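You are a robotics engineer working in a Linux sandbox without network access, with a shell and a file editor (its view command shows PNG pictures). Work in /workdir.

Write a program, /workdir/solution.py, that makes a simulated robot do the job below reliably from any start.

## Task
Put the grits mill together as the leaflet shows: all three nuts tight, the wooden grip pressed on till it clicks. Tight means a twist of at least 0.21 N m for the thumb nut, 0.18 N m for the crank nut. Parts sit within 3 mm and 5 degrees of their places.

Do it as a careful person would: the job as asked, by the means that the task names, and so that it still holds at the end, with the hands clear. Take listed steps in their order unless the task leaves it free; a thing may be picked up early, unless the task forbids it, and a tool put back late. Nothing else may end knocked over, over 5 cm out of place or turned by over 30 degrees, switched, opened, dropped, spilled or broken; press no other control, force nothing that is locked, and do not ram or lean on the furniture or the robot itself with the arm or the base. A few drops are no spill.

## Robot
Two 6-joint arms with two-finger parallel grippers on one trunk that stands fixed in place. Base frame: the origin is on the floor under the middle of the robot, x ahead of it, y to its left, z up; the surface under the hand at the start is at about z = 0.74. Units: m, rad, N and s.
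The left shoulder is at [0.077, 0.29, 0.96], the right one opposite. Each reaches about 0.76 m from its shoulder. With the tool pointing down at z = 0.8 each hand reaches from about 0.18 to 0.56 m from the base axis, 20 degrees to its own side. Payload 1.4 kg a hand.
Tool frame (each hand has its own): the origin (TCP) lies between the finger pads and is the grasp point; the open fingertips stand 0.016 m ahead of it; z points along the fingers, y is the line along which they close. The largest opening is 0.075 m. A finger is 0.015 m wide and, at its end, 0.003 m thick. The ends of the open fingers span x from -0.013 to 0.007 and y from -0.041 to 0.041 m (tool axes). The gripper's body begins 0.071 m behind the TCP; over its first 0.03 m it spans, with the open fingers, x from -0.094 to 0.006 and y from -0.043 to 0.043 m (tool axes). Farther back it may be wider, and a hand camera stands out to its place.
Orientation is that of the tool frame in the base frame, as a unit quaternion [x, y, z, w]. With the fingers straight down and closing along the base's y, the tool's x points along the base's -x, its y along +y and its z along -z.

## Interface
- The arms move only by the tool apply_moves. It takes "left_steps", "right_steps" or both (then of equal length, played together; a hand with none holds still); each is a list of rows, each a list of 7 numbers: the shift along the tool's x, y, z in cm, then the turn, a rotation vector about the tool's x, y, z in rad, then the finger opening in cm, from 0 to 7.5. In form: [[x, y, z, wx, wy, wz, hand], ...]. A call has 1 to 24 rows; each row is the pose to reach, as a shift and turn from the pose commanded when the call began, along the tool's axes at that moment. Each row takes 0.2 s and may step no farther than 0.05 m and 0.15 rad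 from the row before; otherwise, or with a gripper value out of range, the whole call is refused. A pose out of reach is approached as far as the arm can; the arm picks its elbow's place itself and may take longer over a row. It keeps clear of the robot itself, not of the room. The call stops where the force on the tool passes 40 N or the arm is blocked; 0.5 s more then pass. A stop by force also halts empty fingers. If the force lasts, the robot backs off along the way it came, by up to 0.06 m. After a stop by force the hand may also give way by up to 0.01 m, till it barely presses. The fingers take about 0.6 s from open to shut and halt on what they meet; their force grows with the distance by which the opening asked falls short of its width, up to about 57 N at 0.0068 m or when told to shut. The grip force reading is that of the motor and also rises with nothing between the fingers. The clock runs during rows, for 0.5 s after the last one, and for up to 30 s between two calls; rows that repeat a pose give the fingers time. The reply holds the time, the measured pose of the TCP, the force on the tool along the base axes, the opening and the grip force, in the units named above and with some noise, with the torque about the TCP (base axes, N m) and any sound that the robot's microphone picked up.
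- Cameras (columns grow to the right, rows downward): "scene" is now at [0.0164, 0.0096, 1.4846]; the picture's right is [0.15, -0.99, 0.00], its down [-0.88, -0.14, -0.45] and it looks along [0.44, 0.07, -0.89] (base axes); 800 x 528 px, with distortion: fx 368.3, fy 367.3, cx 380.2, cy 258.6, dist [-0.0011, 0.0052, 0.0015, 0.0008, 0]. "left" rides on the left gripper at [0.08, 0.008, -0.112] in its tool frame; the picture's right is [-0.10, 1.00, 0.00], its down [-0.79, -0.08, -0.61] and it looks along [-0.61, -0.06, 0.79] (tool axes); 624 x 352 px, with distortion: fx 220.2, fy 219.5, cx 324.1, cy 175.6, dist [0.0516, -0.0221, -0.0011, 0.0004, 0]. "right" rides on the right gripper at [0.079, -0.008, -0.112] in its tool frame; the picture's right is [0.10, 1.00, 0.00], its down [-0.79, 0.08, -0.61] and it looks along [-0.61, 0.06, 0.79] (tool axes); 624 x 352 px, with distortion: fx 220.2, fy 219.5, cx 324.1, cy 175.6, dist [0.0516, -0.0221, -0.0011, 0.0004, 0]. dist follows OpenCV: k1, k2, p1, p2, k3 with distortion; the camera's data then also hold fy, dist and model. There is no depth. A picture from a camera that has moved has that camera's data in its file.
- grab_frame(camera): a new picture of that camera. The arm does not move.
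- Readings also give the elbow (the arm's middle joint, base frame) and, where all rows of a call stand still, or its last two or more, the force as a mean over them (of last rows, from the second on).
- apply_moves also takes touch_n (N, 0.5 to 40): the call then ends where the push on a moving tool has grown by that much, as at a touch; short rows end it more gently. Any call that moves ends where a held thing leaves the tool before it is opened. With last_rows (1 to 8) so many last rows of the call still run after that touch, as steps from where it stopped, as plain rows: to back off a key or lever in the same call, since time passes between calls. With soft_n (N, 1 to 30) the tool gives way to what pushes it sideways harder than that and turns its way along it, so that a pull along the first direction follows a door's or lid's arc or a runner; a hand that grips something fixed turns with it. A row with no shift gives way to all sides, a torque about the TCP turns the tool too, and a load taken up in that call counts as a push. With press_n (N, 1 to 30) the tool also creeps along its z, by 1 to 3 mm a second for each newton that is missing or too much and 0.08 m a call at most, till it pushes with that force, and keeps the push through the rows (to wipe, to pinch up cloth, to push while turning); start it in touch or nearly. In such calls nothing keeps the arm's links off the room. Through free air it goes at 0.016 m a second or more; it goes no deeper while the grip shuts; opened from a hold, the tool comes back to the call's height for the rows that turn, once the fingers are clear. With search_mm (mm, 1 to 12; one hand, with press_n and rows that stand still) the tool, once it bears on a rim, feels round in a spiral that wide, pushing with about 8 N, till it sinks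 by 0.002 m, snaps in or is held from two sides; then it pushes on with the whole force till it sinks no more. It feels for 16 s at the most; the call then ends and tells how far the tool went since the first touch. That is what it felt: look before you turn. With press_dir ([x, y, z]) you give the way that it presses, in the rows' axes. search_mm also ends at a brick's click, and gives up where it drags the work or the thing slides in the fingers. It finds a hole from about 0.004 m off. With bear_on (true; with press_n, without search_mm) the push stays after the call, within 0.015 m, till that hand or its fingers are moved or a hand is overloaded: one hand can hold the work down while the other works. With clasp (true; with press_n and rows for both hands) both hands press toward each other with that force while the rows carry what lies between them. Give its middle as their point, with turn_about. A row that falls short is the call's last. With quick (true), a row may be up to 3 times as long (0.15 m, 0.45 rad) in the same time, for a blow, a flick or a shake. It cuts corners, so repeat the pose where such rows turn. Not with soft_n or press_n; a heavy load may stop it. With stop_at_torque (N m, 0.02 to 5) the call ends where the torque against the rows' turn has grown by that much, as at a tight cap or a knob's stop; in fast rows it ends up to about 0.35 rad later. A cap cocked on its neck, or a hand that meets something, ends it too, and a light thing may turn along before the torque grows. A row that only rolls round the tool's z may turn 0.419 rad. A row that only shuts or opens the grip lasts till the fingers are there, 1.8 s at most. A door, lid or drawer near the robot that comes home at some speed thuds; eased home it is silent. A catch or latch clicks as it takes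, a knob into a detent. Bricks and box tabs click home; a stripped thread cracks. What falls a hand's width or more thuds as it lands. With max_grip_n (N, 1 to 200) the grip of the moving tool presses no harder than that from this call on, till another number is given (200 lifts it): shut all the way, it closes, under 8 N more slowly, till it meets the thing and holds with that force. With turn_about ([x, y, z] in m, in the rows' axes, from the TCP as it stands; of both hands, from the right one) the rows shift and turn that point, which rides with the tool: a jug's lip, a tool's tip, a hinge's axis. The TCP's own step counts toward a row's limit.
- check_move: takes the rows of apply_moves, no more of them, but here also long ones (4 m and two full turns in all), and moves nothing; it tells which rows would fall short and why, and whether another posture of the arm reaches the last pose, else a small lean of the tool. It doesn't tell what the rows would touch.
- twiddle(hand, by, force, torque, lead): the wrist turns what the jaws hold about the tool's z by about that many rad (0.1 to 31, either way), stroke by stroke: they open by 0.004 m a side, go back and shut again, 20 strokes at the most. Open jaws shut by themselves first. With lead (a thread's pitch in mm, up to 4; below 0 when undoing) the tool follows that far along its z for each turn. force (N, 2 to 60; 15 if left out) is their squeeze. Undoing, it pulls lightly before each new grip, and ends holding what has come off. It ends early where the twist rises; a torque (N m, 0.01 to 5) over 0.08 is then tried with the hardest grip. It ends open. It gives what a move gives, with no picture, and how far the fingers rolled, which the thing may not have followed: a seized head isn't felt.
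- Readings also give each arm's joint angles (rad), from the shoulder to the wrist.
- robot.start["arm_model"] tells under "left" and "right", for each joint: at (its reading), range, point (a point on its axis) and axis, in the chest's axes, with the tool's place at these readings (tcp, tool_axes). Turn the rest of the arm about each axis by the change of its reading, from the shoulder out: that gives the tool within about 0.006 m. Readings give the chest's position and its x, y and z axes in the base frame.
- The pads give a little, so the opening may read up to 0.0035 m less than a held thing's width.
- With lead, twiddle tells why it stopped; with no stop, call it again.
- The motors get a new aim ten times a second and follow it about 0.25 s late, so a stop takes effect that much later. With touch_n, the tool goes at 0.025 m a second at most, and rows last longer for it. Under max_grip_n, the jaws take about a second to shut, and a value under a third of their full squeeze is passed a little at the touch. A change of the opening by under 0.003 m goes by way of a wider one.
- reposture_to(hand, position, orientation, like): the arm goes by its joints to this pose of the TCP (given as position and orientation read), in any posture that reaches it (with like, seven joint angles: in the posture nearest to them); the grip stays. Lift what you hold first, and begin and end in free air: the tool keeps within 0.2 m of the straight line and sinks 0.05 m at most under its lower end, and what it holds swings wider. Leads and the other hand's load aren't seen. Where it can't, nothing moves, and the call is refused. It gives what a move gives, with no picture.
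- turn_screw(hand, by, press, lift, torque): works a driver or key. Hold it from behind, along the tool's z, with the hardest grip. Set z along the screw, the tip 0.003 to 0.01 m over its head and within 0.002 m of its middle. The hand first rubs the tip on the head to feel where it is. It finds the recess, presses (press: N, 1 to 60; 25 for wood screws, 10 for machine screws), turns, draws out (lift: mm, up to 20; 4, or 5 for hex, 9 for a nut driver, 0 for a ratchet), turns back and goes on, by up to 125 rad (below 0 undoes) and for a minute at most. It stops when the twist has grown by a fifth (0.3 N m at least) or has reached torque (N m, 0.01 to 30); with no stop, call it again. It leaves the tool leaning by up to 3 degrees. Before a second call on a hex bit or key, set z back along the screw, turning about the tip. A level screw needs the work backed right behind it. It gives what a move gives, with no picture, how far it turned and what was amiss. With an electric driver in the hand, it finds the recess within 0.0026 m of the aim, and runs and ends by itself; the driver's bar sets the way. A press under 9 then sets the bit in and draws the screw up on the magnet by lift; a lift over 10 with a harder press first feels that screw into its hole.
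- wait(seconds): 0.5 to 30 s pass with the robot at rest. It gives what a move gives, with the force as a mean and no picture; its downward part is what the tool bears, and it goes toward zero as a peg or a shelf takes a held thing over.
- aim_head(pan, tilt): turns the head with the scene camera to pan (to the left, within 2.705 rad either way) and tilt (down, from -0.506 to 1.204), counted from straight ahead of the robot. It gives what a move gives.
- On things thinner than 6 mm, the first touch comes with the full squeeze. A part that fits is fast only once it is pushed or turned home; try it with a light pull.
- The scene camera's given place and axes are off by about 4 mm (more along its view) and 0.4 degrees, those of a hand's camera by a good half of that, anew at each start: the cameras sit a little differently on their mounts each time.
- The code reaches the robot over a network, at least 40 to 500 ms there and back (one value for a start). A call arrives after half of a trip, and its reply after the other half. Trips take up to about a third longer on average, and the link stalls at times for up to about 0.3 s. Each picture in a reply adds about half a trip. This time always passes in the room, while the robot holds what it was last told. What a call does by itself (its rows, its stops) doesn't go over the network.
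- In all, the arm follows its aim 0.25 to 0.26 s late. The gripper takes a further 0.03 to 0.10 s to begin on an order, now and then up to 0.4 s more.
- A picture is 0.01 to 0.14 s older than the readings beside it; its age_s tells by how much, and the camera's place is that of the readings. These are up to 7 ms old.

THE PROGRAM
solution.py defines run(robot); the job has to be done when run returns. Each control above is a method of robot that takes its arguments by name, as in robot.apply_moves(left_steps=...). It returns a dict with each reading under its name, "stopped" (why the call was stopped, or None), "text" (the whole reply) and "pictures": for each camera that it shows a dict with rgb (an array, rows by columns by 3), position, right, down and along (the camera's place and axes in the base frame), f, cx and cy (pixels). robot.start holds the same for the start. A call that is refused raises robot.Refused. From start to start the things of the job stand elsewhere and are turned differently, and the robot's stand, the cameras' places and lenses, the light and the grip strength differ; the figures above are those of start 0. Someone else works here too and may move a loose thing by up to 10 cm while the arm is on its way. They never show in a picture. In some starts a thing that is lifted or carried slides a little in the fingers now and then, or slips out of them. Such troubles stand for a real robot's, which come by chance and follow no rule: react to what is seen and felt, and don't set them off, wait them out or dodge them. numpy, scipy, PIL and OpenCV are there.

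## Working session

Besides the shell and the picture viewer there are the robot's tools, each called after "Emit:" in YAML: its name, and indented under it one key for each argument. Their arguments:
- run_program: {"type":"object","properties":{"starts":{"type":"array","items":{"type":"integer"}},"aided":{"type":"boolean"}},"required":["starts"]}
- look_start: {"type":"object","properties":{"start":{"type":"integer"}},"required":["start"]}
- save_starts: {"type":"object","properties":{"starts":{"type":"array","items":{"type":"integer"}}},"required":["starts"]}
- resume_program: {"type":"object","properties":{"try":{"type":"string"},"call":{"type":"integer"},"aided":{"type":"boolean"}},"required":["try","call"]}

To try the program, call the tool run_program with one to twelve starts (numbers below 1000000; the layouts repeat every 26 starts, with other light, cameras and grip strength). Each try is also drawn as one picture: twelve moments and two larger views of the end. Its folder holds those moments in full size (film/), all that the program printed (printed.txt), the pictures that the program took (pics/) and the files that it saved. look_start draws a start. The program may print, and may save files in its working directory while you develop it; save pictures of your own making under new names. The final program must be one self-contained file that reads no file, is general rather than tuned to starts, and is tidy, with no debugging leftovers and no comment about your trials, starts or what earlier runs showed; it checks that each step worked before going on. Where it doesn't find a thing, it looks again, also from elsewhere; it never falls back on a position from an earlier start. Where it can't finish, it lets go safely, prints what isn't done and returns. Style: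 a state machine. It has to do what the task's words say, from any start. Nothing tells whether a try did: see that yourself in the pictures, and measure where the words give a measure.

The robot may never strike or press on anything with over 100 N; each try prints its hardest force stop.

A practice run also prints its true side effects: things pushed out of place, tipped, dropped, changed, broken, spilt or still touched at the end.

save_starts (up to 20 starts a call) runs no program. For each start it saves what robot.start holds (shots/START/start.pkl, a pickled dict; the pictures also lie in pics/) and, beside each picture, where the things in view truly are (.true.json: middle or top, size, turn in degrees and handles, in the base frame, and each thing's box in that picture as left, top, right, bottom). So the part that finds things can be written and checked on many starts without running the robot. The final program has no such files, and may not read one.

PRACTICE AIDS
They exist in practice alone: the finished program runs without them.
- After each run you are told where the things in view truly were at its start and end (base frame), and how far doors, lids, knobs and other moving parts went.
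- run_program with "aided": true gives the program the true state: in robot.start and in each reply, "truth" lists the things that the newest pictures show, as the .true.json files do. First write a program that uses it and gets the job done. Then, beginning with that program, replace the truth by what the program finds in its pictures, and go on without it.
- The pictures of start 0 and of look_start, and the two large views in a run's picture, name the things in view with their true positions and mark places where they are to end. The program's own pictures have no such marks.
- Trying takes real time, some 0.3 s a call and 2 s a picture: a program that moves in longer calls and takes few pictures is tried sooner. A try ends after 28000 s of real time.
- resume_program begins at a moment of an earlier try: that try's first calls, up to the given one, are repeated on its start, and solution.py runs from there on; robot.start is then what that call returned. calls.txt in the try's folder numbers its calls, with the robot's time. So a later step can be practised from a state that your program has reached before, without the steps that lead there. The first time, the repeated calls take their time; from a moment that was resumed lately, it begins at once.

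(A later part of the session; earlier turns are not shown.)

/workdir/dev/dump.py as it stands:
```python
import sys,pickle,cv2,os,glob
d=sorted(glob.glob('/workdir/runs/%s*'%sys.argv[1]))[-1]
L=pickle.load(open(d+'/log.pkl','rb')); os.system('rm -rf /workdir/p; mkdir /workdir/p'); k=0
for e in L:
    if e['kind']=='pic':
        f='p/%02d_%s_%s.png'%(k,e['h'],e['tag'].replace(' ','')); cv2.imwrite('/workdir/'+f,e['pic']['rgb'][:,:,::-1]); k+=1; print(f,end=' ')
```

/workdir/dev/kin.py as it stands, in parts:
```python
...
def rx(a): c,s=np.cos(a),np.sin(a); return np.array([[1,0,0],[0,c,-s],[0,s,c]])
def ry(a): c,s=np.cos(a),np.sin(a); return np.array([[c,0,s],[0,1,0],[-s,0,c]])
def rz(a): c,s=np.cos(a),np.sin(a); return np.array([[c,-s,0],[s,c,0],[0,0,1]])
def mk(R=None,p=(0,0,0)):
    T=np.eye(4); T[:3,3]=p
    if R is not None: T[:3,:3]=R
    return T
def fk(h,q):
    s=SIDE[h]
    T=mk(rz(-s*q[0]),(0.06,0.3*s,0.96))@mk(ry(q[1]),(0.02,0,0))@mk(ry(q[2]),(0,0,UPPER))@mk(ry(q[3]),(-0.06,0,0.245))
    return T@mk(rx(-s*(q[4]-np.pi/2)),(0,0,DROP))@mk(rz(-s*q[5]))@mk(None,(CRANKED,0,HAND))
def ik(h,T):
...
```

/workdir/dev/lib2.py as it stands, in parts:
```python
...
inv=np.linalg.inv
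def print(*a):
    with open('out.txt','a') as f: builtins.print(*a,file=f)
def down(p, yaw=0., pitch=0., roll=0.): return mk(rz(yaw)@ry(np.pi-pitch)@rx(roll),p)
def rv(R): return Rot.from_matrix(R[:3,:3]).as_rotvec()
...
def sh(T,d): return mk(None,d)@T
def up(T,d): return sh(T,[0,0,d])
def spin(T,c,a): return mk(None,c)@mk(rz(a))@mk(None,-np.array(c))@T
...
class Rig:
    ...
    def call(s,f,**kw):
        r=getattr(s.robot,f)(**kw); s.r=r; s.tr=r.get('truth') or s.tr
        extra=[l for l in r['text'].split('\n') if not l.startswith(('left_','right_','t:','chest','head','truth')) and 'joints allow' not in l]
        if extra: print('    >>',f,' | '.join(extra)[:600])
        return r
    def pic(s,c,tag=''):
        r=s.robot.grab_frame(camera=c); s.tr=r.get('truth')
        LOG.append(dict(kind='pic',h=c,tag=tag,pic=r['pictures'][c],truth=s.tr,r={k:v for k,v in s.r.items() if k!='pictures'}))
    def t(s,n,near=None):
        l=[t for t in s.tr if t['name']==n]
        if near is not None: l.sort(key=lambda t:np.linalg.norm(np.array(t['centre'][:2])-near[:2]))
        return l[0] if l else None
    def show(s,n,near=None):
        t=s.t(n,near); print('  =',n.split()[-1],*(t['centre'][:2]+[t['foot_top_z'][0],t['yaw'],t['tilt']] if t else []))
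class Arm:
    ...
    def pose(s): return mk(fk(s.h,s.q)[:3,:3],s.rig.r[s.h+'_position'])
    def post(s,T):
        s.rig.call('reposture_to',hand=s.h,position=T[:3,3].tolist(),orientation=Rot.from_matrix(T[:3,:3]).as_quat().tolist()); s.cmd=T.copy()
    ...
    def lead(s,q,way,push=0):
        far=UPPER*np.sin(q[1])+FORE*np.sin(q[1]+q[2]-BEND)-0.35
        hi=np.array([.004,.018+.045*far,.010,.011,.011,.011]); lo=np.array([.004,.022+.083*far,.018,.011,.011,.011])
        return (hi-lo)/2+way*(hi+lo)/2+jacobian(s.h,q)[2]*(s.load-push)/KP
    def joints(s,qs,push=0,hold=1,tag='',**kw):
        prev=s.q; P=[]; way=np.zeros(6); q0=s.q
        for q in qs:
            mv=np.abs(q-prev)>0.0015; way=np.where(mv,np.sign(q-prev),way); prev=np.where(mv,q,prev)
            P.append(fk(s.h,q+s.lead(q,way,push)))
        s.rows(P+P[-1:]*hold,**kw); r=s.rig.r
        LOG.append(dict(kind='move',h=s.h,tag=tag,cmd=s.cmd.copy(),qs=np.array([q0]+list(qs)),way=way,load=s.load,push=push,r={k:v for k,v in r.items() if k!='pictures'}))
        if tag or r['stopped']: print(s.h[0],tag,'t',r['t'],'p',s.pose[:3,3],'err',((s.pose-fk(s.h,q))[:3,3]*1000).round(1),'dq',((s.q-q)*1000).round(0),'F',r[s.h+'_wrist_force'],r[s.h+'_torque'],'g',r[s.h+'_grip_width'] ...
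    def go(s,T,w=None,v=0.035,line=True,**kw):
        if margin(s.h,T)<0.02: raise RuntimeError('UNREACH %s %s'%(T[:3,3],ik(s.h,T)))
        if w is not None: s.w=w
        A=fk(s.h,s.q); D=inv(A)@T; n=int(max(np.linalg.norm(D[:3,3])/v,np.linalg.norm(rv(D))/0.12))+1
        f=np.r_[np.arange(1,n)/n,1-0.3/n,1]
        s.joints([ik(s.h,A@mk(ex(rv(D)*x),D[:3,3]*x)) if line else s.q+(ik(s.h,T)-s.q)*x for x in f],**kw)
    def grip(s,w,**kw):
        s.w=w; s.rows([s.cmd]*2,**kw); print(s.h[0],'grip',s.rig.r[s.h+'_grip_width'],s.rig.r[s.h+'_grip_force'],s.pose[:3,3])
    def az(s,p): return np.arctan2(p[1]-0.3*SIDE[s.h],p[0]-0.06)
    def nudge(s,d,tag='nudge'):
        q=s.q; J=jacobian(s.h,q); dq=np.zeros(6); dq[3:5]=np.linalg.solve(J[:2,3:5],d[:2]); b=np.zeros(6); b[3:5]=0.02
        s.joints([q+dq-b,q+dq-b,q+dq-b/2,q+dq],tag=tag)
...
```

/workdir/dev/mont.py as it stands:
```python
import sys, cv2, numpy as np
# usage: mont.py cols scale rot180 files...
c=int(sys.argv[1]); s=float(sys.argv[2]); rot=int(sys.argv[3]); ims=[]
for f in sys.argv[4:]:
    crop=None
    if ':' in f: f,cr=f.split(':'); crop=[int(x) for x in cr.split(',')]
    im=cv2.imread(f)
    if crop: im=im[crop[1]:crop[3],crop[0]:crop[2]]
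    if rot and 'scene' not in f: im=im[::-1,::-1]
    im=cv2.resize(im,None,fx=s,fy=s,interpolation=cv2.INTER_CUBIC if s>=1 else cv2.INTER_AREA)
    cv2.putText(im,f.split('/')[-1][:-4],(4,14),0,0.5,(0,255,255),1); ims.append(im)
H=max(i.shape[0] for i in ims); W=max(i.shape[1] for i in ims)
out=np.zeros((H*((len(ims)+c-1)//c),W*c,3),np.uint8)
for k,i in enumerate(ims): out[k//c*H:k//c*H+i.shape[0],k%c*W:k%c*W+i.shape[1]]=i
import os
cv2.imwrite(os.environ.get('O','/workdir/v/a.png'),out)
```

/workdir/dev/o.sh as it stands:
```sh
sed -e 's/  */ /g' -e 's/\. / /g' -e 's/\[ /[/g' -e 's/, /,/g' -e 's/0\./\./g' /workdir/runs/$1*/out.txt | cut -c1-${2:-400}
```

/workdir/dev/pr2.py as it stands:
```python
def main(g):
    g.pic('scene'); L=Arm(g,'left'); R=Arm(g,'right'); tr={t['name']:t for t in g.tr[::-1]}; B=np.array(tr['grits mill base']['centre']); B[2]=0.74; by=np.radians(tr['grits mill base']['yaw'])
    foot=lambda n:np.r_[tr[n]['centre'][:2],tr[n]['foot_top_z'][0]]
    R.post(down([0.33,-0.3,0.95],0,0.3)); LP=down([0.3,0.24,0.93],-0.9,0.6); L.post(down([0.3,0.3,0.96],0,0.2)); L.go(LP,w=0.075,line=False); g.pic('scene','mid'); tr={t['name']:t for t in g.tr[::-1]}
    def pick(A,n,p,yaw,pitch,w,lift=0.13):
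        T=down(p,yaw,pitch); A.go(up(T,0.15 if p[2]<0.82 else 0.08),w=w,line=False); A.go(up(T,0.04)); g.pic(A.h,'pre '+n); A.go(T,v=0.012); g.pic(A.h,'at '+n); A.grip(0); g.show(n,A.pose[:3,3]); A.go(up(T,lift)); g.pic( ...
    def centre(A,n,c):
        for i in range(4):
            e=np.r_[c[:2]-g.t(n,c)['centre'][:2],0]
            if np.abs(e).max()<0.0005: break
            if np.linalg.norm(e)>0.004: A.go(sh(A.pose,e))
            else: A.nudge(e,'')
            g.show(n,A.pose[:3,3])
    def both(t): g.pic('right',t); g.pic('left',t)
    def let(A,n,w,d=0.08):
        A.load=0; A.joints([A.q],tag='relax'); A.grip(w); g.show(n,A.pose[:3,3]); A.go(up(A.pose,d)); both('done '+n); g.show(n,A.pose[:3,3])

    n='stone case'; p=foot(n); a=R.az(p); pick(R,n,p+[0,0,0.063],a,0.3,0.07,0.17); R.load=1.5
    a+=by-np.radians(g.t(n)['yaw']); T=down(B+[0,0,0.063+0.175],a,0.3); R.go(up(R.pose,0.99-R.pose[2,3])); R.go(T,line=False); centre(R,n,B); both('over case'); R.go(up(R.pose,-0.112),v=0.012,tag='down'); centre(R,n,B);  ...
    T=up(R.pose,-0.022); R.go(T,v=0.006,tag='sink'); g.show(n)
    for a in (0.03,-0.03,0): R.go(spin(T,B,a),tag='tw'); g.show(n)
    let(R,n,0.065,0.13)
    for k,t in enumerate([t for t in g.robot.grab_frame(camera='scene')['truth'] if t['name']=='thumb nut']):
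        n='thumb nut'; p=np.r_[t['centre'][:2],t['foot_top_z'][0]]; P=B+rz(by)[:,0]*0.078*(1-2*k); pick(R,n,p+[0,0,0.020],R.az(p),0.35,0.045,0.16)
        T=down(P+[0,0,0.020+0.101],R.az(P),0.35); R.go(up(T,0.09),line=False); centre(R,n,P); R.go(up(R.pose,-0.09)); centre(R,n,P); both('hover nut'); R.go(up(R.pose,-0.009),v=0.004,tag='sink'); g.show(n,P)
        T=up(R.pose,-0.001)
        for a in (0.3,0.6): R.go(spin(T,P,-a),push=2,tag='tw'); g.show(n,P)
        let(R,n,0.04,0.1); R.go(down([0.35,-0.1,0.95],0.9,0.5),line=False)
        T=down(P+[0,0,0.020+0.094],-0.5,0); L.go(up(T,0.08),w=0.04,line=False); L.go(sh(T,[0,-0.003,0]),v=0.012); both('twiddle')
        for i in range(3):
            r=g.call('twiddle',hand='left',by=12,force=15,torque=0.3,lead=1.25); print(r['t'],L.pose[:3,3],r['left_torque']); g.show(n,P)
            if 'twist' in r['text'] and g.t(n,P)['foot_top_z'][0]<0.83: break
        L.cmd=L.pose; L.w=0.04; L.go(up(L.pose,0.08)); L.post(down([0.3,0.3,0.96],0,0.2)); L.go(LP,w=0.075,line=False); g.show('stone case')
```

Emit:
resume_program:
  try: "009_start0"
  call: 117
  aided: true

```text
start 0: the program crashed; ended at 236 s after 64 calls; force stops 0; side effects: none; picture: runs/010_start0/film.png
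truly, at the start (base frame, m): grits mill base middle [0.347, 0.074, 0.789], turned -34.0 degrees; meal pan middle [0.474, 0.516, 0.761], turned 105.0 degrees; bed stone middle [0.317, 0.49, 0.767], turned 29.0 degrees; mill spindle middle [0.474, 0.313, 0.821], turned -89.0 degrees; runner stone middle [0.277, 0.324, 0.769], turned -77.0 degrees; stone case middle [0.483, -0.205, 0.779], turned -90.0 degrees; hopper middle [0.361, -0.27, 0.777], turned 153.0 degrees; mill crank middle [0.246, -0.216, 0.764], turned -89.0 degrees; thumb nut middle [0.344, -0.382, 0.747], turned 30.0 degrees; thumb nut middle [0.57, -0.164, 0.747], turned -134.0 degrees; crank nut middle [0.212, -0.122, 0.748], turned 1.0 degrees; crank grip middle [0.271, -0.326, 0.77], turned 6.0 degrees; white board middle [0.395, -0.205, 0.745], turned -90.0 degrees; white board middle [0.402, 0.392, 0.76], turned -89.0 degrees; leaflet middle [0.734, 0.133, 0.873], turned -82.0 degrees
truly, at the end (base frame, m): grits mill base middle [0.347, 0.074, 0.789], turned -34.0 degrees; meal pan middle [0.347, 0.074, 0.765], turned 44.0 degrees; mill spindle middle [0.347, 0.074, 0.831], turned -71.0 degrees; runner stone middle [0.347, 0.074, 0.813], turned -7.0 degrees; stone case middle [0.346, 0.074, 0.809], turned -34.0 degrees; hopper middle [0.361, -0.27, 0.777], turned 153.0 degrees; mill crank middle [0.246, -0.216, 0.764], turned -89.0 degrees; thumb nut middle [0.344, -0.382, 0.747], turned 30.0 degrees; thumb nut middle [0.411, 0.03, 0.843], turned -138.0 degrees; crank nut middle [0.212, -0.122, 0.748], turned 1.0 degrees; crank grip middle [0.271, -0.326, 0.77], turned 6.0 degrees; white board middle [0.395, -0.205, 0.745], turned -90.0 degrees; white board middle [0.402, 0.392, 0.76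], turned -89.0 degrees
Traceback (most recent call last):
  File "solution.py", line 107, in run
    try: main(Rig(robot))
         ~~~~^^^^^^^^^^^^
  File "solution.py", line 137, in main
    T=down(P+[0,0,0.020+0.094],-0.5,0); L.go(up(T,0.08),w=0.04,line=False); L.go(sh(T,[0,-0.003,0]),v=0.012); both('twiddle')
                                        ~~~~^^^^^^^^^^^^^^^^^^^^^^^^^^^^^^
  File "solution.py", line 93, in go
    if margin(s.h,T)<0.02: raise RuntimeError('UNREACH %s %s'%(T[:3,3],ik(s.h,T)))
                           ^^^^^^^^^^^^^^^^^^^^^^^^^^^^^^^^^^^^^^^^^^^^^^^^^^^^^^^
RuntimeError: UNREACH [0.41166493 0.03038295 0.934     ] [0.64021802 1.04026643 0.44454474 1.65678148 1.57079633 0.14021802]
```

```bash
cd /workdir; sh dev/o.sh 010; python dev/dump.py 010
```

```text
r grip .0516 57.5 [.4834 -.2057 .8138]
 = case .483 -.206 .75 -9.0 0
 = case .479 -.207 .91 -9.0 1
 = case .349 .076 .908 -34.0 1
 = case .345 .071 .906 -34.0 2
 = case .347 .074 .907 -34.0 1
r down t 184.8 p [.3457 .0741 .8649] err [-.8 -.2 -.6] dq [1 4 -3 4 -0 4.] F [.3,-.2,-1.0] [-.05,.0,-.03] g .0513 57.0 
 = case .348 .075 .796 -34.0 1
 = case .346 .074 .796 -34.0 1
 = case .348 .075 .796 -34.0 1
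 = case .347 .074 .796 -34.0 1
 = case .347 .074 .796 -34.0 1
r sink t 193.1 p [.3456 .0752 .8476] err [-1.3 .5 4 ] dq [1 -7 -7 11 -5 .] F [1.0,.1,3.4] [.13,.33,.08] g .0513 57.1 
 = case .346 .074 .78 -34.0 0
r tw t 194.2 p [.346 .0751 .8474] err [-.9 .4 3.8] dq [-1 -7 -3 7 -3 24.] F [1.3,.1,1.4] [.06,.18,-.24] g .0513 57.2 
 = case .346 .074 .78 -34.0 0
r tw t 195.4 p [.3446 .0758 .8474] err [-2.3 1.1 3.8] dq [3 -6 -6 13 -12 -15.] F [.0,-.9,3.2] [.16,.3,.22] g .0513 56.8 
 = case .346 .074 .78 -34.0 0
r tw t 196.6 p [.3462 .0746 .8472] err [-.7 -.1 3.6] dq [-2 -7 -5 10 -5 1.] F [-.6,-1.7,2.3] [.12,.27,.03] g .0513 56.8 
 = case .346 .074 .78 -34.0 0
r relax t 197.6 p [.3453 .0753 .848 ] err [-1 .7 .4] dq [2 0 0 0 -2 .] F [-.2,-1.2,-1.5] [.09,.09,.01] g .0513 57.0 
r grip .0653 .0 [.3454 .0753 .848 ]
 = case .346 .074 .78 -34.0 0
 = case .346 .074 .78 -34.0 0
r grip .0268 56.7 [.5705 -.1649 .7602]
 = nut .57 -.165 .74 -134.0 0
 = nut .57 -.164 .896 -134.0 0
 = nut .411 .03 .924 -105.0 1
 = nut .412 .03 .924 -105.0 1
 = nut .411 .03 .837 -104.0 0
 = nut .414 .031 .838 -105.0 0
 = nut .411 .031 .837 -104.0 0
 = nut .412 .03 .837 -104.0 0
r sink t 226.9 p [.411 .0307 .857 ] err [-.6 -0 5.8] dq [1 -8 -9 16 0 1.] F [-.2,.1,6.6] [.03,.07,-.03] g .0267 56.7 
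 = nut .411 .03 .835 -104.0 0
r tw t 228.4 p [.4098 .0317 .857 ] err [-1.3 .8 1 ] dq [2 0 -4 6 -4 -3.] F [-2.1,-.9,2.8] [-.04,.04,.05] g .0267 57.3 
 = nut .411 .03 .835 -121.0 0
r tw t 23.0 p [.4099 .0318 .8569] err [-1.4 .8 .9] dq [-1 -3 -1 3 -11 -8.] F [-1.7,-1.1,3.2] [-.15,.09,.09] g .0267 56.8 
 = nut .411 .03 .835 -138.0 0
r relax t 231.0 p [.4105 .0314 .8579] err [.3 -0 .7] dq [-1 -2 0 0 0 1.] F [1.9,-.3,-.8] [-.03,.0,.0] g .0267 56.6 
r grip .0396 .2 [.4104 .0316 .8579]
 = nut .411 .03 .835 -138.0 0
 = nut .411 .03 .835 -138.0 0
p/00_scene_.png p/01_scene_mid.png p/02_right_prestonecase.png p/03_right_atstonecase.png p/04_right_heldstonecase.png p/05_right_overcase.png p/06_left_overcase.png p/07_right_hovercase.png p/08_left_hovercase.png p/09_right_donestonecase.png p/10_left_donestonecase.png p/11_right_prethumbnut.png p/12_right_atthumbnut.png p/13_right_heldthumbnut.png p/14_right_hovernut.png p/15_left_hovernut.png p/16_right_donethumbnut.png p/17_left_donethumbnut.png 
```

```bash
cd /workdir/dev; tail -2 ../runs/010_start0/calls.txt; python - <<'E'
s=open('pr2.py').read()
a=s.index("    n='stone case'"); b=s.index("    for k,t in enumerate")
s=s[:a]+'''
    n='thumb nut'
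    for k in range(2):
        P=B+rz(by)[:,0]*0.078*(1-2*k)
        if k:
            R.go(down([0.33,-0.3,0.95],0,0.3),line=False)
            p=np.array([.344,-.382,.74]); pick(R,n,p+[0,0,0.020],R.az(p),0.35,0.045,0.2)
            T=down(P+[0,0,0.020+0.101],R.az(P),0.35); R.go(up(T,0.09),line=False); centre(R,n,P); R.go(up(R.pose,-0.09)); centre(R,n,P+[0.002,0,0]); both('hover nut'); R.go(up(R.pose,-0.008),v=0.004,tag='sink'); g.show(n,P)
            let(R,n,0.04,0.1); R.go(down([0.35,-0.1,0.95],0.9,0.5),line=False)
        T=down(P+[0,0,0.020+0.094],-0.5,0); L.go(down(P+[0,0,0.2],-0.5,0.2),w=0.04,line=False); L.go(up(T,0.03)); L.go(sh(T,[0,-0.003,0]),v=0.012); both('twiddle')
        if k==0:
          for i in range(4):
            r=g.call('twiddle',hand='left',by=12,force=15,torque=0.3,lead=1.25); print(r['t'],L.pose[:3,3],r['left_torque']); g.show(n,P)
            if 'twist' in r['text'] and g.t(n,P)['foot_top_z'][0]<0.83: break
        else:
          L.grip(0,max_grip_n=25); T=L.pose; c=T[:3,3]
          for i in range(16):
            L.grip(0.036); L.joints([ik('left',spin(T,c,a)) for a in np.arange(0 if i==0 else -1.5,1.51,0.125)]); L.grip(0)
            L.joints([ik('left',spin(T,c,a)) for a in np.arange(1.5,-1.51,-0.125)],push=2,tag='stroke',stop_at_torque=0.4); g.show(n,P); T=up(T,-0.0006)
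            if g.r['stopped']: break
          L.grip(0.04,max_grip_n=200)
        L.cmd=L.pose; L.w=0.04; L.go(up(L.pose,0.03)); both('tight'); L.go(down(P+[0,0,0.2],-0.5,0.2)); L.post(down([0.3,0.3,0.96],0,0.2)); L.go(LP,w=0.075,line=False); g.show('stone case')
'''
open('pr3.py','w').write(s)
E
cat kin.py lib2.py pr3.py > ../solution.py
```

```text
180 234.1 s grab_frame
181 236.5 s apply_moves
```

Emit:
resume_program:
  try: "010_start0"
  call: 181
  aided: true

```text
start 0: the program crashed; ended at 314 s after 44 calls; force stops 0; side effects: none; picture: runs/011_start0/film.png
truly, at the start (base frame, m): grits mill base middle [0.347, 0.074, 0.789], turned -34.0 degrees; meal pan middle [0.474, 0.516, 0.761], turned 105.0 degrees; bed stone middle [0.317, 0.49, 0.767], turned 29.0 degrees; mill spindle middle [0.474, 0.313, 0.821], turned -89.0 degrees; runner stone middle [0.277, 0.324, 0.769], turned -77.0 degrees; stone case middle [0.483, -0.205, 0.779], turned -90.0 degrees; hopper middle [0.361, -0.27, 0.777], turned 153.0 degrees; mill crank middle [0.246, -0.216, 0.764], turned -89.0 degrees; thumb nut middle [0.344, -0.382, 0.747], turned 30.0 degrees; thumb nut middle [0.57, -0.164, 0.747], turned -134.0 degrees; crank nut middle [0.212, -0.122, 0.748], turned 1.0 degrees; crank grip middle [0.271, -0.326, 0.77], turned 6.0 degrees; white board middle [0.395, -0.205, 0.745], turned -90.0 degrees; white board middle [0.402, 0.392, 0.76], turned -89.0 degrees; leaflet middle [0.734, 0.133, 0.873], turned -82.0 degrees
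truly, at the end (base frame, m): grits mill base middle [0.347, 0.074, 0.789], turned -34.0 degrees; meal pan middle [0.347, 0.074, 0.765], turned 44.0 degrees; bed stone middle [0.347, 0.074, 0.791], turned -36.0 degrees; mill spindle middle [0.347, 0.074, 0.831], turned -71.0 degrees; runner stone middle [0.347, 0.074, 0.813], turned -7.0 degrees; stone case middle [0.346, 0.074, 0.809], turned -34.0 degrees; hopper middle [0.361, -0.27, 0.777], turned 153.0 degrees; mill crank middle [0.246, -0.216, 0.764], turned -89.0 degrees; thumb nut middle [0.332, 0.199, 0.747], turned -174.0 degrees; thumb nut middle [0.411, 0.03, 0.842], turned 118.0 degrees; crank nut middle [0.212, -0.122, 0.748], turned 1.0 degrees; crank grip middle [0.271, -0.326, 0.77], turned 6.0 degrees; white board middle [0.402, 0.392, 0.76], turned -89.0 degrees; white board middle [0.395, -0.205, 0.745], turned -90.0 degrees
Traceback (most recent call last):
  File "solution.py", line 107, in run
    try: main(Rig(robot))
         ~~~~^^^^^^^^^^^^
  File "solution.py", line 134, in main
    let(R,n,0.04,0.1); R.go(down([0.35,-0.1,0.95],0.9,0.5),line=False)
    ~~~^^^^^^^^^^^^^^
  File "solution.py", line 124, in let
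    A.load=0; A.joints([A.q],tag='relax'); A.grip(w); g.show(n,A.pose[:3,3]); A.go(up(A.pose,d)); both('done '+n); g.show(n,A.pose[:3,3])
                                                                              ~~~~^^^^^^^^^^^^^^
  File "solution.py", line 93, in go
    if margin(s.h,T)<0.02: raise RuntimeError('UNREACH %s %s'%(T[:3,3],ik(s.h,T)))
                           ^^^^^^^^^^^^^^^^^^^^^^^^^^^^^^^^^^^^^^^^^^^^^^^^^^^^^^^
RuntimeError: UNREACH [0.2799 0.1233 1.1099] None
```

```bash
cd /workdir; sh dev/o.sh 011
```

```text
 >> twiddle fingers rolled: 1.92 | strokes: 2 | stopped: the grip shut on nothing
27.7 [.4261 .0406 .8458] [.01,-.02,-.01]
 = nut .411 .03 .835 118.0 0
 >> twiddle fingers rolled: .0 | strokes: 0 | stopped: the jaws are shut,and hold nothing
272.8 [.426 .0406 .8458] [.02,.01,.04]
 = nut .411 .03 .835 118.0 0
 >> twiddle fingers rolled: .0 | strokes: 0 | stopped: the jaws are shut,and hold nothing
274.8 [.426 .0406 .8458] [.01,.0,-.03]
 = nut .411 .03 .835 118.0 0
 >> twiddle fingers rolled: .0 | strokes: 0 | stopped: the jaws are shut,and hold nothing
276.9 [.426 .0406 .8458] [.0,-.04,-.03]
 = nut .411 .03 .835 118.0 0
 = case .346 .074 .78 -34.0 0
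r grip .0269 56.9 [.343 -.3825 .7602]
 = nut .344 -.381 .74 3.0 0
 = nut .344 -.381 .937 3.0 0
 = nut .296 .102 .929 103.0 6
 = nut .294 .099 .932 10.0 8
 = nut .292 .096 .935 98.0 12
 = nut .292 .095 .939 95.0 15
 >> apply_moves right hand out of reach,approached as far as the arm can: row 3 (row 3: the arm would meet the other arm; short by .017 m and .0 rad)
 = nut .289 .122 .957 93.0 11
 >> apply_moves right hand out of reach,approached as far as the arm can: row 2 (row 2: joint 4 at its end (1 is at the shoulder); short by .026 m and .035 rad)
 = nut .287 .119 .982 93.0 10
 >> apply_moves right hand out of reach,approached as far as the arm can: row 1 (row 1: joint 4 at its end (1 is at the shoulder); short by .015 m and .035 rad)
 = nut .286 .117 .98 93.0 10
 = nut .283 .122 .981 93.0 9
r sink t 311.9 p [.2799 .1228 1.0096] err [-.1 1.1 8.7] dq [0 -17 -5 -5 -2 2.] F [.9,3.3,1.1] [-.04,-.02,.0] g .0268 56.7 
 = nut .283 .123 .982 93.0 8
r relax t 312.9 p [.28 .1232 1.0097] err [-.1 .2 -.6] dq [0 0 0 -2 0 .] F [.3,-1.2,-.9] [-.02,.0,.02] g .0268 56.8 
 >> apply_moves heard: thud,thud
r grip .0398 .0 [.2799 .1233 1.0099]
 = nut .332 .199 .74 -174.0 180
```

```bash
cd /workdir/dev
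python - <<'E'
s=open('pr2.py').read()
a=s.index("    n='stone case'")
s=s[:a].replace("LP=down([0.3,0.24,0.93],-0.9,0.6)","LP=down([0.3,0.45,0.95],0.5,0.1)").replace("L.go(LP,w=0.075,line=False); g.pic('scene','mid');","")+'''
    def screw(A,n,P,z,yaw,N=22,S=1.4):
        T=down(P+[0,0,z],yaw,0); A.go(down(P+[0,0,z+0.07],yaw,0.2),w=0.04,line=False); A.go(up(T,0.02)); A.go(sh(T,[0,-0.003,0]),v=0.012); g.pic(A.h,'screw')
        A.grip(0,max_grip_n=30); A.joints([A.q]); T=down(A.pose[:3,3],yaw,0); c=T[:3,3].copy(); print('c',c)
        for i in range(N):
            A.grip(0.038); A.joints([ik(A.h,spin(T,c,a)) for a in np.arange(0 if i==0 else -S,S+.01,0.14)],tag='back'); A.grip(0)
            A.joints([ik(A.h,spin(T,c,a)) for a in np.arange(S,-S-.01,-0.14)],push=2,tag='stroke',stop_at_torque=0.4); g.show(n,P); T=up(T,-0.0006)
            if g.r['stopped']: break
        for j in range(5):
            A.cmd=A.cmd@mk(rz(0.02)); A.rig.call('apply_moves',**{A.h+'_steps':[[0,0,0,0,0,0.02,0]]*3}); print('more',A.q,g.r[A.h+'_torque'],g.r[A.h+'_wrist_force']); g.show(n,P)
        A.grip(0.04,max_grip_n=200); A.cmd=A.pose; A.go(up(A.pose,0.03)); g.pic(A.h,'tight')
    screw(L,'thumb nut',B+rz(by)[:,0]*0.078,0.115,-0.6)
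'''
open('pr3.py','w').write(s)
E
cat kin.py lib2.py pr3.py > ../solution.py
```

```text
(no output)
```

Emit:
resume_program:
  try: "010_start0"
  call: 181
  aided: true

```text
start 0: the program ran to its end; ended at 475 s after 105 calls; force stops 0; side effects: none; picture: runs/012_start0/film.png
truly, at the start (base frame, m): grits mill base middle [0.347, 0.074, 0.789], turned -34.0 degrees; meal pan middle [0.474, 0.516, 0.761], turned 105.0 degrees; bed stone middle [0.317, 0.49, 0.767], turned 29.0 degrees; mill spindle middle [0.474, 0.313, 0.821], turned -89.0 degrees; runner stone middle [0.277, 0.324, 0.769], turned -77.0 degrees; stone case middle [0.483, -0.205, 0.779], turned -90.0 degrees; hopper middle [0.361, -0.27, 0.777], turned 153.0 degrees; mill crank middle [0.246, -0.216, 0.764], turned -89.0 degrees; thumb nut middle [0.344, -0.382, 0.747], turned 30.0 degrees; thumb nut middle [0.57, -0.164, 0.747], turned -134.0 degrees; crank nut middle [0.212, -0.122, 0.748], turned 1.0 degrees; crank grip middle [0.271, -0.326, 0.77], turned 6.0 degrees; white board middle [0.395, -0.205, 0.745], turned -90.0 degrees; white board middle [0.402, 0.392, 0.76], turned -89.0 degrees; leaflet middle [0.734, 0.133, 0.873], turned -82.0 degrees
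truly, at the end (base frame, m): grits mill base middle [0.347, 0.074, 0.789], turned -34.0 degrees; meal pan middle [0.347, 0.074, 0.765], turned 44.0 degrees; bed stone middle [0.347, 0.074, 0.791], turned -36.0 degrees; mill spindle middle [0.347, 0.074, 0.831], turned -71.0 degrees; runner stone middle [0.347, 0.074, 0.813], turned -7.0 degrees; stone case middle [0.346, 0.074, 0.809], turned -34.0 degrees; hopper middle [0.361, -0.27, 0.777], turned 153.0 degrees; mill crank middle [0.246, -0.216, 0.764], turned -89.0 degrees; thumb nut middle [0.344, -0.382, 0.747], turned 30.0 degrees; thumb nut middle [0.411, 0.03, 0.835], turned -126.0 degrees; crank nut middle [0.212, -0.122, 0.748], turned 1.0 degrees; crank grip middle [0.271, -0.326, 0.77], turned 6.0 degrees; white board middle [0.395, -0.205, 0.745], turned -90.0 degrees; leaflet middle [0.734, 0.133, 0.873], turned -82.0 degrees; white board middle [0.402, 0.392, 0.76], turned -89.0 degrees
```

```bash
cd /workdir; sh dev/o.sh 012 | grep -v '^l grip .03' | awk 'NR<14 || !/^l (back|grip)/'
```

```text
l grip .0266 26.6 [.411 .0256 .8546]
c [.4112 .0252 .8554]
l back t 251.2 p [.412 .0254 .8555] err [.8 .2 .1] dq [-0 3 -6 2 5 -6.] F [2.7,-1.5,-.6] [-.04,.03,-.02] g .0378 .0 
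l grip .0268 27.9 [.4107 .0263 .8544]
l stroke t 259.0 p [.4096 .0266 .8534] err [-1.6 1.4 -2 ] dq [-1 5 -1 4 -4 16.] F [1.3,-2.3,1.3] [-.11,-.32,.03] g .0268 27.8 
 = nut .411 .03 .835 62.0 0
l back t 266.3 p [.4115 .0247 .8542] err [.3 -.5 -.6] dq [2 5 -8 4 5 -6.] F [1.9,-2.3,-.9] [.01,.02,-.03] g .0379 .0 
l grip .0272 26.6 [.4109 .0259 .854 ]
l stroke t 273.7 p [.41 .0269 .8527] err [-1.2 1.7 -2.1] dq [-1 6 -1 4 -4 18.] F [1.4,-.1,1.4] [-.16,-.27,.04] g .0268 27.1 
 = nut .411 .03 .834 -99.0 0
l back t 28.7 p [.4119 .0248 .8547] err [.7 -.4 .5] dq [2 3 -10 6 5 -6.] F [1.6,-1.9,-.1] [.01,.02,-.04] g .0381 .1 
l grip .027 27.3 [.4109 .0261 .8533]
l stroke t 288.3 p [.4096 .0264 .8521] err [-1.6 1.2 -2.1] dq [-1 7 -4 6 -2 16.] F [.7,-.6,1.3] [-.13,-.26,.04] g .027 27.6 
 = nut .411 .03 .834 101.0 0
l stroke t 303.0 p [.4097 .0264 .852 ] err [-1.5 1.2 -1.6] dq [-0 8 -6 8 0 16.] F [1.4,-1.6,1.0] [-.09,-.27,.03] g .027 27.4 
 = nut .411 .03 .833 -58.0 0
l stroke t 317.8 p [.4095 .0266 .851 ] err [-1.7 1.4 -2 ] dq [-1 2 5 -1 -2 13.] F [.2,-1.1,1.2] [-.09,-.26,.04] g .0269 27.4 
 = nut .411 .03 .833 144.0 0
l stroke t 333.3 p [.4098 .0267 .8511] err [-1.4 1.5 -1.3] dq [-0 4 -2 5 0 16.] F [.8,-1.1,1.3] [-.1,-.26,.05] g .027 27.4 
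 = nut .411 .03 .832 -13.0 0
l stroke t 348.2 p [.4095 .0261 .8508] err [-1.7 .9 -1 ] dq [-0 3 1 5 0 14.] F [1.0,-1.2,1.1] [-.04,-.26,.07] g .0269 26.9 
 = nut .411 .03 .831 -171.0 0
l stroke t 363.2 p [.4097 .0267 .8501] err [-1.5 1.5 -1.1] dq [-1 8 -8 11 0 2.] F [.5,-.3,2.0] [-.12,-.28,.07] g .0269 27.3 
 = nut .411 .03 .831 31.0 0
l stroke t 378.9 p [.4096 .0265 .8494] err [-1.6 1.3 -1.2] dq [-0 5 -2 7 2 11.] F [3.7,-2.3,1.2] [.05,-.03,.04] g .0266 27.2 
 = nut .411 .03 .83 -127.0 0
l stroke t 393.8 p [.4097 .0267 .8496] err [-1.5 1.5 -.4] dq [-0 -4 8 -3 2 14.] F [1.3,-.8,1.9] [-.06,-.22,.04] g .027 26.9 
 = nut .411 .03 .83 76.0 0
l stroke t 408.9 p [.4095 .0267 .8485] err [-1.7 1.5 -.9] dq [-0 4 -4 8 0 14.] F [.7,-.6,.6] [-.05,-.26,.08] g .0268 27.0 
 = nut .411 .03 .829 -82.0 0
l stroke t 424.1 p [.4099 .0271 .8476] err [-1.3 1.9 -1.2] dq [-1 2 2 3 0 18.] F [1.0,-.8,.2] [-.14,-.24,.03] g .027 27.1 
 = nut .411 .03 .829 121.0 0
l stroke t 439.2 p [.4096 .0265 .8472] err [-1.6 1.3 -1 ] dq [-0 5 -3 7 2 16.] F [-.1,-.9,.5] [-.09,-.27,.03] g .0272 27.9 
 = nut .411 .03 .828 -36.0 0
l stroke t 454.2 p [.4092 .0254 .8465] err [-2 .2 -1.1] dq [-1 2 -1 2 -7 28.] F [1.8,-1.7,1.1] [-.01,-.12,.19] g .0269 27.2 
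 = nut .411 .03 .828 -126.0 0
 >> apply_moves stopped in row 17 (left hand): the held thing left the tool; the commanded pose is now the measured one
l stroke t 466.7 p [.4219 .0105 .8464] err [1.7 -14.7 -.6] dq [-71 161 -301 70 -12 1082.] F [-.7,1.5,.0] [.02,.0,.0] g .0 18.1 stopped in row 17 (left hand): the held thing left the tool; the commanded pose is now the measured one
 = nut .411 .03 .828 -126.0 0
more [.684 .974 .913 1.183 1.559 -.14 ] [-.03,-.01,.03] [-.7,1.2,-.3]
 = nut .411 .03 .828 -126.0 0
more [.684 .974 .911 1.187 1.557 -.15 ] [-.02,-.08,.01] [-3.4,1.4,-1.0]
 = nut .411 .03 .828 -126.0 0
more [.686 .974 .911 1.185 1.559 -.162] [.02,-.04,.01] [1.0,-1.4,.7]
 = nut .411 .03 .828 -126.0 0
more [.688 .974 .911 1.183 1.557 -.187] [.02,.05,.02] [2.2,-2.2,1.5]
 = nut .411 .03 .828 -126.0 0
more [.689 .974 .911 1.183 1.557 -.201] [.0,.02,.02] [.3,-.8,1.1]
 = nut .411 .03 .828 -126.0 0
```

```bash
cd /workdir/dev; tail -1 ../runs/012_start0/calls.txt
python - <<'E'
s=open('pr3.py').read()
a=s.index("    def screw")
s=s[:a]+'''
    RP=down([0.3,-0.4,0.95],-0.4,0.1)
    def raw(A,PW,**kw):
        Ds=[(inv(A.cmd)@T,w) for T,w in PW]; r=g.call('apply_moves',**{A.h+'_steps':[[float(x) for x in [*D[:3,3]*100,*rv(D),w*100]] for D,w in Ds]},**kw); A.cmd=A.pose if r['stopped'] else PW[-1][0]; A.w=PW[-1][1]
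    def arc(A,T,c,a,b,n,w,push=0):
        qs=[ik(A.h,spin(T,c,x)) for x in np.linspace(a,b,n+1)]
        return [(fk(A.h,q+A.lead(q,np.clip((q-p)/0.004,-1,1),push)),w) for p,q in zip(qs,qs[1:])]
    def state(A,t,n,P): r=g.r; print(t,r['t'],A.pose[:3,3],'lag',((ik(A.h,A.cmd)-A.q)*1000).round(),'Mz',r[A.h+'_torque'][2],r[A.h+'_grip_width'],r[A.h+'_grip_force'],'|',g.t(n,P)['foot_top_z'][0],g.t(n,P)['yaw'],g.t('mill spindle') and g.t('mill spindle')['yaw'])
    def onto(A,P,z,yaw):
        T=down(P+[0,0,z],yaw,0); A.go(down(P+[0,0,z+0.06],yaw,0.3),w=0.04,line=False); A.go(up(T,0.012)); A.go(sh(T,[0,-0.003,0]),v=0.012); g.pic(A.h,'screw'); T=sh(T,[0,-0.004,0]); c=T[:3,3].copy(); return T@mk(None,(0.0015,0,0)),c
    def tighten(A,T,c,n,P,k=8):
        A.grip(0.038); A.go(spin(T,c,0.15)); A.go(T); A.grip(0)
        for j in range(k): p=arc(A,T,c,-0.04*j,-0.04*j-0.04,1,0); raw(A,p*3); state(A,'more',n,P)
        A.joints([A.q]); A.grip(0.04)
    def rundown(A,T,c,n,P,N,S=1.5):
        for i in range(N):
            y=g.t(n,P)['yaw']
            p=arc(A,T,c,-S if i else 0,S,8,0.038); raw(A,[(A.cmd,0.038)]+p+p[-1:]*2+[(p[-1][0],0)],quick=True)
            p=arc(A,T,c,S,-S,12,0,1); raw(A,p,quick=True); state(A,'stroke',n,P); T=up(T,-0.0006)
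            if g.r['stopped'] or abs(g.r[A.h+'_torque'][2])>0.17: break
        return T
    def leave(A,P,z,yaw): A.go(up(A.pose,0.02)); g.pic(A.h,'tight'); A.go(down(P+[0,0,z+0.08],yaw,0.3)); A.go(LP if A is L else RP,w=0.075,line=False)
    n='thumb nut'; P=B+rz(by)[:,0]*0.078; T,c=onto(L,P,0.108,-0.6); tighten(L,T,c,n,P); leave(L,P,0.12,-0.6)
    P=B-rz(by)[:,0]*0.078; p=np.array([.344,-.382,.74]); pick(R,n,p+[0,0,0.020],R.az(p),0.35,0.045,0.2)
    T=down(P+[0,0,0.020+0.101],R.az(P),0.35); R.go(up(T,0.09),line=False); centre(R,n,P); R.go(up(R.pose,-0.088)); centre(R,n,P+[0.002,0,0]); g.pic('right','hover nut'); R.go(up(R.pose,-0.007),v=0.004,tag='sink'); g.show(n,P)
    if g.t(n,P)['foot_top_z'][0]>0.8355: R.go(up(R.pose,0.005)); centre(R,n,P); R.go(up(R.pose,-0.007),v=0.004,tag='sink'); g.show(n,P)
    let(R,n,0.04,0.1); R.go(RP,line=False)
    T,c=onto(L,P,0.115,-0.7); T=rundown(L,T,c,n,P,15); tighten(L,T,c,n,P,4); leave(L,P,0.12,-0.7)
    n='hopper'; p=foot(n); a=R.az(p); pick(R,n,p+rz(a)@[0,0.042,0.060],a,0.35,0.02,0.18)
    a=R.az(B); T=down(B+rz(a)@[0,0.042,0.06+0.178],a,0.35); R.go(T,line=False); centre(R,n,B); g.pic('right','over hopper'); R.go(up(R.pose,-0.075),v=0.012); centre(R,n,B); g.pic('right','hover hopper'); R.go(up(R.pose,-0.018),v=0.006,tag='sink'); g.show(n); let(R,n,0.014,0.07)
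    n='mill crank'; hub=lambda:np.array(g.t(n)['centre'])-rz(np.radians(g.t(n)['yaw']))[:,0]*0.0405
    R.go(down([0.3,-0.25,0.95],-1,0.1),line=False); a=np.radians(tr[n]['yaw']); p=foot(n)+rz(a)@[-0.0405+0.02,0,0.0175]
    G=mk(ry(-0.0))@down([0,0,0],a,0); G=mk(rz(a)@rx(0)@ry(np.pi-0.3),p); R.go(up(G,0.05),w=0.03); g.pic('right','pre crank'); R.go(G,v=0.012); R.grip(0); R.go(up(G,0.19)); g.pic('right','held crank'); g.show(n)
    a=R.az(B); T=down(B+rz(a)@[0.02,0,0.0175+0.168],a,0.3); R.go(up(T,0.03),line=False); R.go(T)
    for i in range(4):
        e=B-hub(); e[2]=0; print('hub',e.round(4))
        if np.linalg.norm(e)<0.0007: break
        R.go(sh(R.pose,e)) if np.linalg.norm(e)>0.004 else R.nudge(e,'')
    g.pic('right','hover crank'); T=up(R.pose,-0.016); R.go(T,v=0.005,tag='sink'); g.show(n); T=up(T,-0.005)
    for i in range(1,9):
        R.go(spin(T,B,0.12*i*(1 if i<5 else 0)-0.12*max(i-4,0)),tag='tw'); g.show(n); g.show('mill spindle')
        if g.t(n)['foot_top_z'][0]<0.889: break
    let(R,n,0.03,0.05)
    n='crank nut'; p=foot(n); R.go(down([0.3,-0.2,0.93],0.3,0),line=False); pick(R,n,p+[0,0,0.020],0.2,0.0,0.045,0.18)
    Q=np.array([0.24,-0.02,0.74]); T=down(Q+[0,0,0.021],0.3,0); R.go(up(T,0.15),line=False); R.go(T); let(R,n,0.04,0.15); R.go(RP,line=False); p=np.r_[g.t(n)['centre'][:2],0.74]
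    L.go(down([0.25,0,0.96],-0.8,0),line=False); pick(L,n,p+[0,-0.003,0.020],-1.0,0.0,0.045,0.19)
    T=down(B+[0,0,0.02+0.168],-0.7,0); L.go(up(T,0.02),line=False); L.go(T); centre(L,n,B); g.pic('left','hover cap'); L.go(up(L.pose,-0.009),v=0.004,tag='sink'); g.show(n)
    T=down(L.pose[:3,3],-0.7,0); c=T[:3,3].copy(); T=rundown(L,T@mk(None,(0.0015,0,0)),c,n,B,12); L.grip(0.04); L.go(T); leave(L,B,0.17,-0.7); g.pic('scene','end')
'''
open('pr4.py','w').write(s)
E
cat kin.py lib2.py pr4.py > ../solution.py
```

```text
286 475.4 s grab_frame
```

Emit:
resume_program:
  try: "012_start0"
  call: 286
  aided: true

```text
start 0: the program crashed; ended at 706 s after 126 calls; force stops 0; side effects: none; picture: runs/013_start0/film.png
truly, at the start (base frame, m): grits mill base middle [0.347, 0.074, 0.789], turned -34.0 degrees; meal pan middle [0.474, 0.516, 0.761], turned 105.0 degrees; bed stone middle [0.317, 0.49, 0.767], turned 29.0 degrees; mill spindle middle [0.474, 0.313, 0.821], turned -89.0 degrees; runner stone middle [0.277, 0.324, 0.769], turned -77.0 degrees; stone case middle [0.483, -0.205, 0.779], turned -90.0 degrees; hopper middle [0.361, -0.27, 0.777], turned 153.0 degrees; mill crank middle [0.246, -0.216, 0.764], turned -89.0 degrees; thumb nut middle [0.344, -0.382, 0.747], turned 30.0 degrees; thumb nut middle [0.57, -0.164, 0.747], turned -134.0 degrees; crank nut middle [0.212, -0.122, 0.748], turned 1.0 degrees; crank grip middle [0.271, -0.326, 0.77], turned 6.0 degrees; white board middle [0.395, -0.205, 0.745], turned -90.0 degrees; white board middle [0.402, 0.392, 0.76], turned -89.0 degrees; leaflet middle [0.734, 0.133, 0.873], turned -82.0 degrees
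truly, at the end (base frame, m): grits mill base middle [0.38, 0.099, 0.789], turned -7.0 degrees; meal pan middle [0.381, 0.1, 0.765], turned 71.0 degrees; mill spindle middle [0.381, 0.1, 0.832], turned -41.0 degrees; runner stone middle [0.381, 0.1, 0.813], turned 19.0 degrees; stone case middle [0.38, 0.1, 0.809], turned -8.0 degrees; hopper middle [0.373, 0.001, 0.771], turned 62.0 degrees; mill crank middle [0.246, -0.216, 0.764], turned -89.0 degrees; thumb nut middle [0.303, 0.109, 0.839], turned -67.0 degrees; thumb nut middle [0.458, 0.09, 0.835], turned -109.0 degrees; crank nut middle [0.212, -0.122, 0.748], turned 1.0 degrees; crank grip middle [0.271, -0.326, 0.77], turned 6.0 degrees; white board middle [0.395, -0.205, 0.745], turned -90.0 degrees; white board middle [0.402, 0.392, 0.76], turned -89.0 degrees
Traceback (most recent call last):
  File "solution.py", line 107, in run
    try: main(Rig(robot))
         ~~~~^^^^^^^^^^^^
  File "solution.py", line 159, in main
    G=mk(ry(-0.0))@down([0,0,0],a,0); G=mk(rz(a)@rx(0)@ry(np.pi-0.3),p); R.go(up(G,0.05),w=0.03); g.pic('right','pre crank'); R.go(G,v=0.012); R.grip(0); R.go(up(G,0.19)); g.pic('right','held crank'); g.show(n)
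                                                                         ~~~~^^^^^^^^^^^^^^^^^^^
  File "solution.py", line 93, in go
    if margin(s.h,T)<0.02: raise RuntimeError('UNREACH %s %s'%(T[:3,3],ik(s.h,T)))
                           ^^^^^^^^^^^^^^^^^^^^^^^^^^^^^^^^^^^^^^^^^^^^^^^^^^^^^^^
RuntimeError: UNREACH [ 0.24564223 -0.19550312  0.8175    ] [0.54170654 0.05192351 2.45153677 0.79175577 1.82950379 2.11507164]
```

```bash
cd /workdir; sh dev/o.sh 013 170 | grep -v 'grip .03\|relax'
```

```text
l grip .0268 57.0 [.4095 .0259 .8492]
more 489.9 [.4094 .0255 .8496] lag [5 -5 4 -7 5 -43.] Mz .29 .0268 56.6 | .828 -126.0 -71.0
more 491.0 [.4095 .0254 .8496] lag [6 -8 7 -8 7 -65.] Mz .5 .0268 57.0 | .828 -127.0 -71.0
more 492.2 [.4096 .0253 .8496] lag [7 -10 10 -9 7 -72.] Mz .57 .0268 56.2 | .828 -129.0 -71.0
more 493.4 [.4095 .0254 .8497] lag [6 -14 13 -10 7 -75.] Mz .61 .0268 57.0 | .828 -131.0 -71.0
more 494.6 [.4095 .0253 .8497] lag [7 -17 18 -12 7 -82.] Mz .66 .0268 56.5 | .828 -132.0 -71.0
more 495.7 [.4093 .0253 .8498] lag [8 -14 11 -7 7 -87.] Mz .67 .0268 57.2 | .828 -134.0 -71.0
more 496.9 [.4095 .0252 .8499] lag [7 -18 18 -10 7 -84.] Mz .68 .0268 57.2 | .828 -135.0 -71.0
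more 498.1 [.4101 .0244 .85 ] lag [6 -23 25 -10 7 -81.] Mz .61 .0266 57.3 | .828 -136.0 -71.0
r grip .0267 56.7 [.343 -.3831 .7602]
 = nut .344 -.382 .74 3.0 1
 = nut .342 -.381 .937 3.0 0
 = nut .282 .119 .926 109.0 1
 = nut .282 .117 .925 108.0 2
 = nut .283 .118 .926 108.0 2
 = nut .283 .119 .926 108.0 2
 = nut .282 .117 .836 109.0 2
 = nut .282 .117 .836 109.0 2
 = nut .282 .117 .836 109.0 2
 = nut .282 .117 .836 109.0 2
r sink t 536.3 p [.2797 .1182 .8596] err [-1.3 1 5.1] dq [2 -6 -11 16 -7 1.] F [.2,-.8,6.2] [.01,.28,.06] g .0268 56.5 
 = nut .282 .117 .835 109.0 0
r grip .04 .1 [.2795 .1185 .8607]
 = nut .282 .117 .835 109.0 0
 = nut .282 .117 .835 109.0 0
stroke 556.9 [.3038 .1144 .8542] lag [28 -23 14 62 -52 -44.] Mz .08 .0267 56.7 | .835 -27.0 -41.0
stroke 563.2 [.2819 .1166 .853 ] lag [4 -22 17 -14 -8 -61.] Mz .02 .0001 43.9 | .835 -47.0 -41.0
stroke 569.6 [.2812 .1177 .8516] lag [5 -21 13 -14 -8 -59.] Mz -.01 .0001 43.2 | .835 -111.0 -4.0
stroke 576.1 [.2805 .1172 .8512] lag [2 -22 13 -15 -8 -61.] Mz .02 .0001 42.8 | .834 173.0 -4.0
stroke 583.0 [.2818 .1167 .8503] lag [4 -18 9 -7 -7 -37.] Mz .02 .0001 42.8 | .834 9.0 -4.0
stroke 589.5 [.2825 .116 .85 ] lag [4 -23 15 -13 -8 -38.] Mz .01 .0001 42.5 | .834 1.0 -4.0
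stroke 596.1 [.2823 .1161 .849 ] lag [4 -25 14 -12 -10 -38.] Mz .02 .0001 42.9 | .833 -79.0 -4.0
stroke 602.7 [.2812 .1175 .848 ] lag [4 -26 14 -12 -8 -59.] Mz .0 .0001 42.9 | .833 -161.0 -4.0
stroke 609.2 [.282 .1167 .8475] lag [4 -23 12 -12 -8 -35.] Mz .01 .0001 42.1 | .833 105.0 -4.0
stroke 615.9 [.282 .1173 .8469] lag [5 -25 15 -12 -8 -58.] Mz .01 .0001 43.4 | .833 13.0 -4.0
stroke 622.2 [.2814 .117 .8469] lag [4 -24 16 -14 -8 -63.] Mz .0 .0001 42.5 | .832 -56.0 -4.0
stroke 628.8 [.281 .1177 .8457] lag [5 -24 14 -14 -7 -59.] Mz -.01 .0001 42.8 | .832 -144.0 -4.0
stroke 635.6 [.2825 .117 .845 ] lag [5 -23 12 -9 -8 -37.] Mz .01 .0001 42.7 | .832 121.0 -4.0
stroke 642.4 [.2826 .1164 .8451] lag [5 -28 20 -13 -7 -59.] Mz -.02 .0001 42.7 | .831 37.0 -4.0
stroke 648.8 [.2815 .117 .8441] lag [4 -24 15 -12 -8 -59.] Mz .03 .0001 42.3 | .831 -54.0 -4.0
l grip .0002 41.6 [.2726 .1096 .8458]
more 657.8 [.2727 .1096 .8455] lag [-2 -2 -8 -7 46 -15.] Mz -.03 .0002 42.1 | .831 -65.0 -4.0
more 659.0 [.2731 .1105 .8457] lag [0 -3 -6 -9 44 -13.] Mz -.03 .0002 41.9 | .831 -65.0 -4.0
more 66.1 [.2735 .1108 .8457] lag [1 -5 -4 -10 44 -12.] Mz -.04 .0002 42.1 | .831 -65.0 -4.0
more 661.3 [.2737 .1112 .8457] lag [1 -5 -2 -12 42 -1.] Mz -.03 .0002 41.9 | .831 -65.0 -4.0
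r grip .0021 57.3 [.356 -.2293 .81 ]
 = hopper .364 -.272 .749 157.0 3
 = hopper .364 -.27 .926 158.0 2
 = hopper .345 .074 .909 -155.0 3
 = hopper .345 .073 .909 -156.0 3
 = hopper .346 .073 .909 -156.0 3
 = hopper .347 .074 .909 -156.0 3
 = hopper .344 .068 .823 -156.0 5
 = hopper .344 .068 .822 -156.0 6
 = hopper .343 .068 .821 -156.0 8
 = hopper .343 .068 .82 -156.0 9
r sink t 697.4 p [.3071 .0952 .8881] err [-1.8 0 14.2] dq [4 -16 -28 39 5 1.] F [-.4,.0,9.4] [-.14,-.26,-.05] g .0022 56.9 
 = hopper .342 .068 .82 -156.0 10
r grip .0144 .2 [.3075 .0951 .8905]
 = hopper .328 .062 .812 18.0 12
 = hopper .366 .002 .721 87.0 63
```

```bash
cd /workdir; python dev/mont.py 2 1.25 1 p/05* p/07* p/08* p/14* p/15* p/17*
```

```text
(no output)
```

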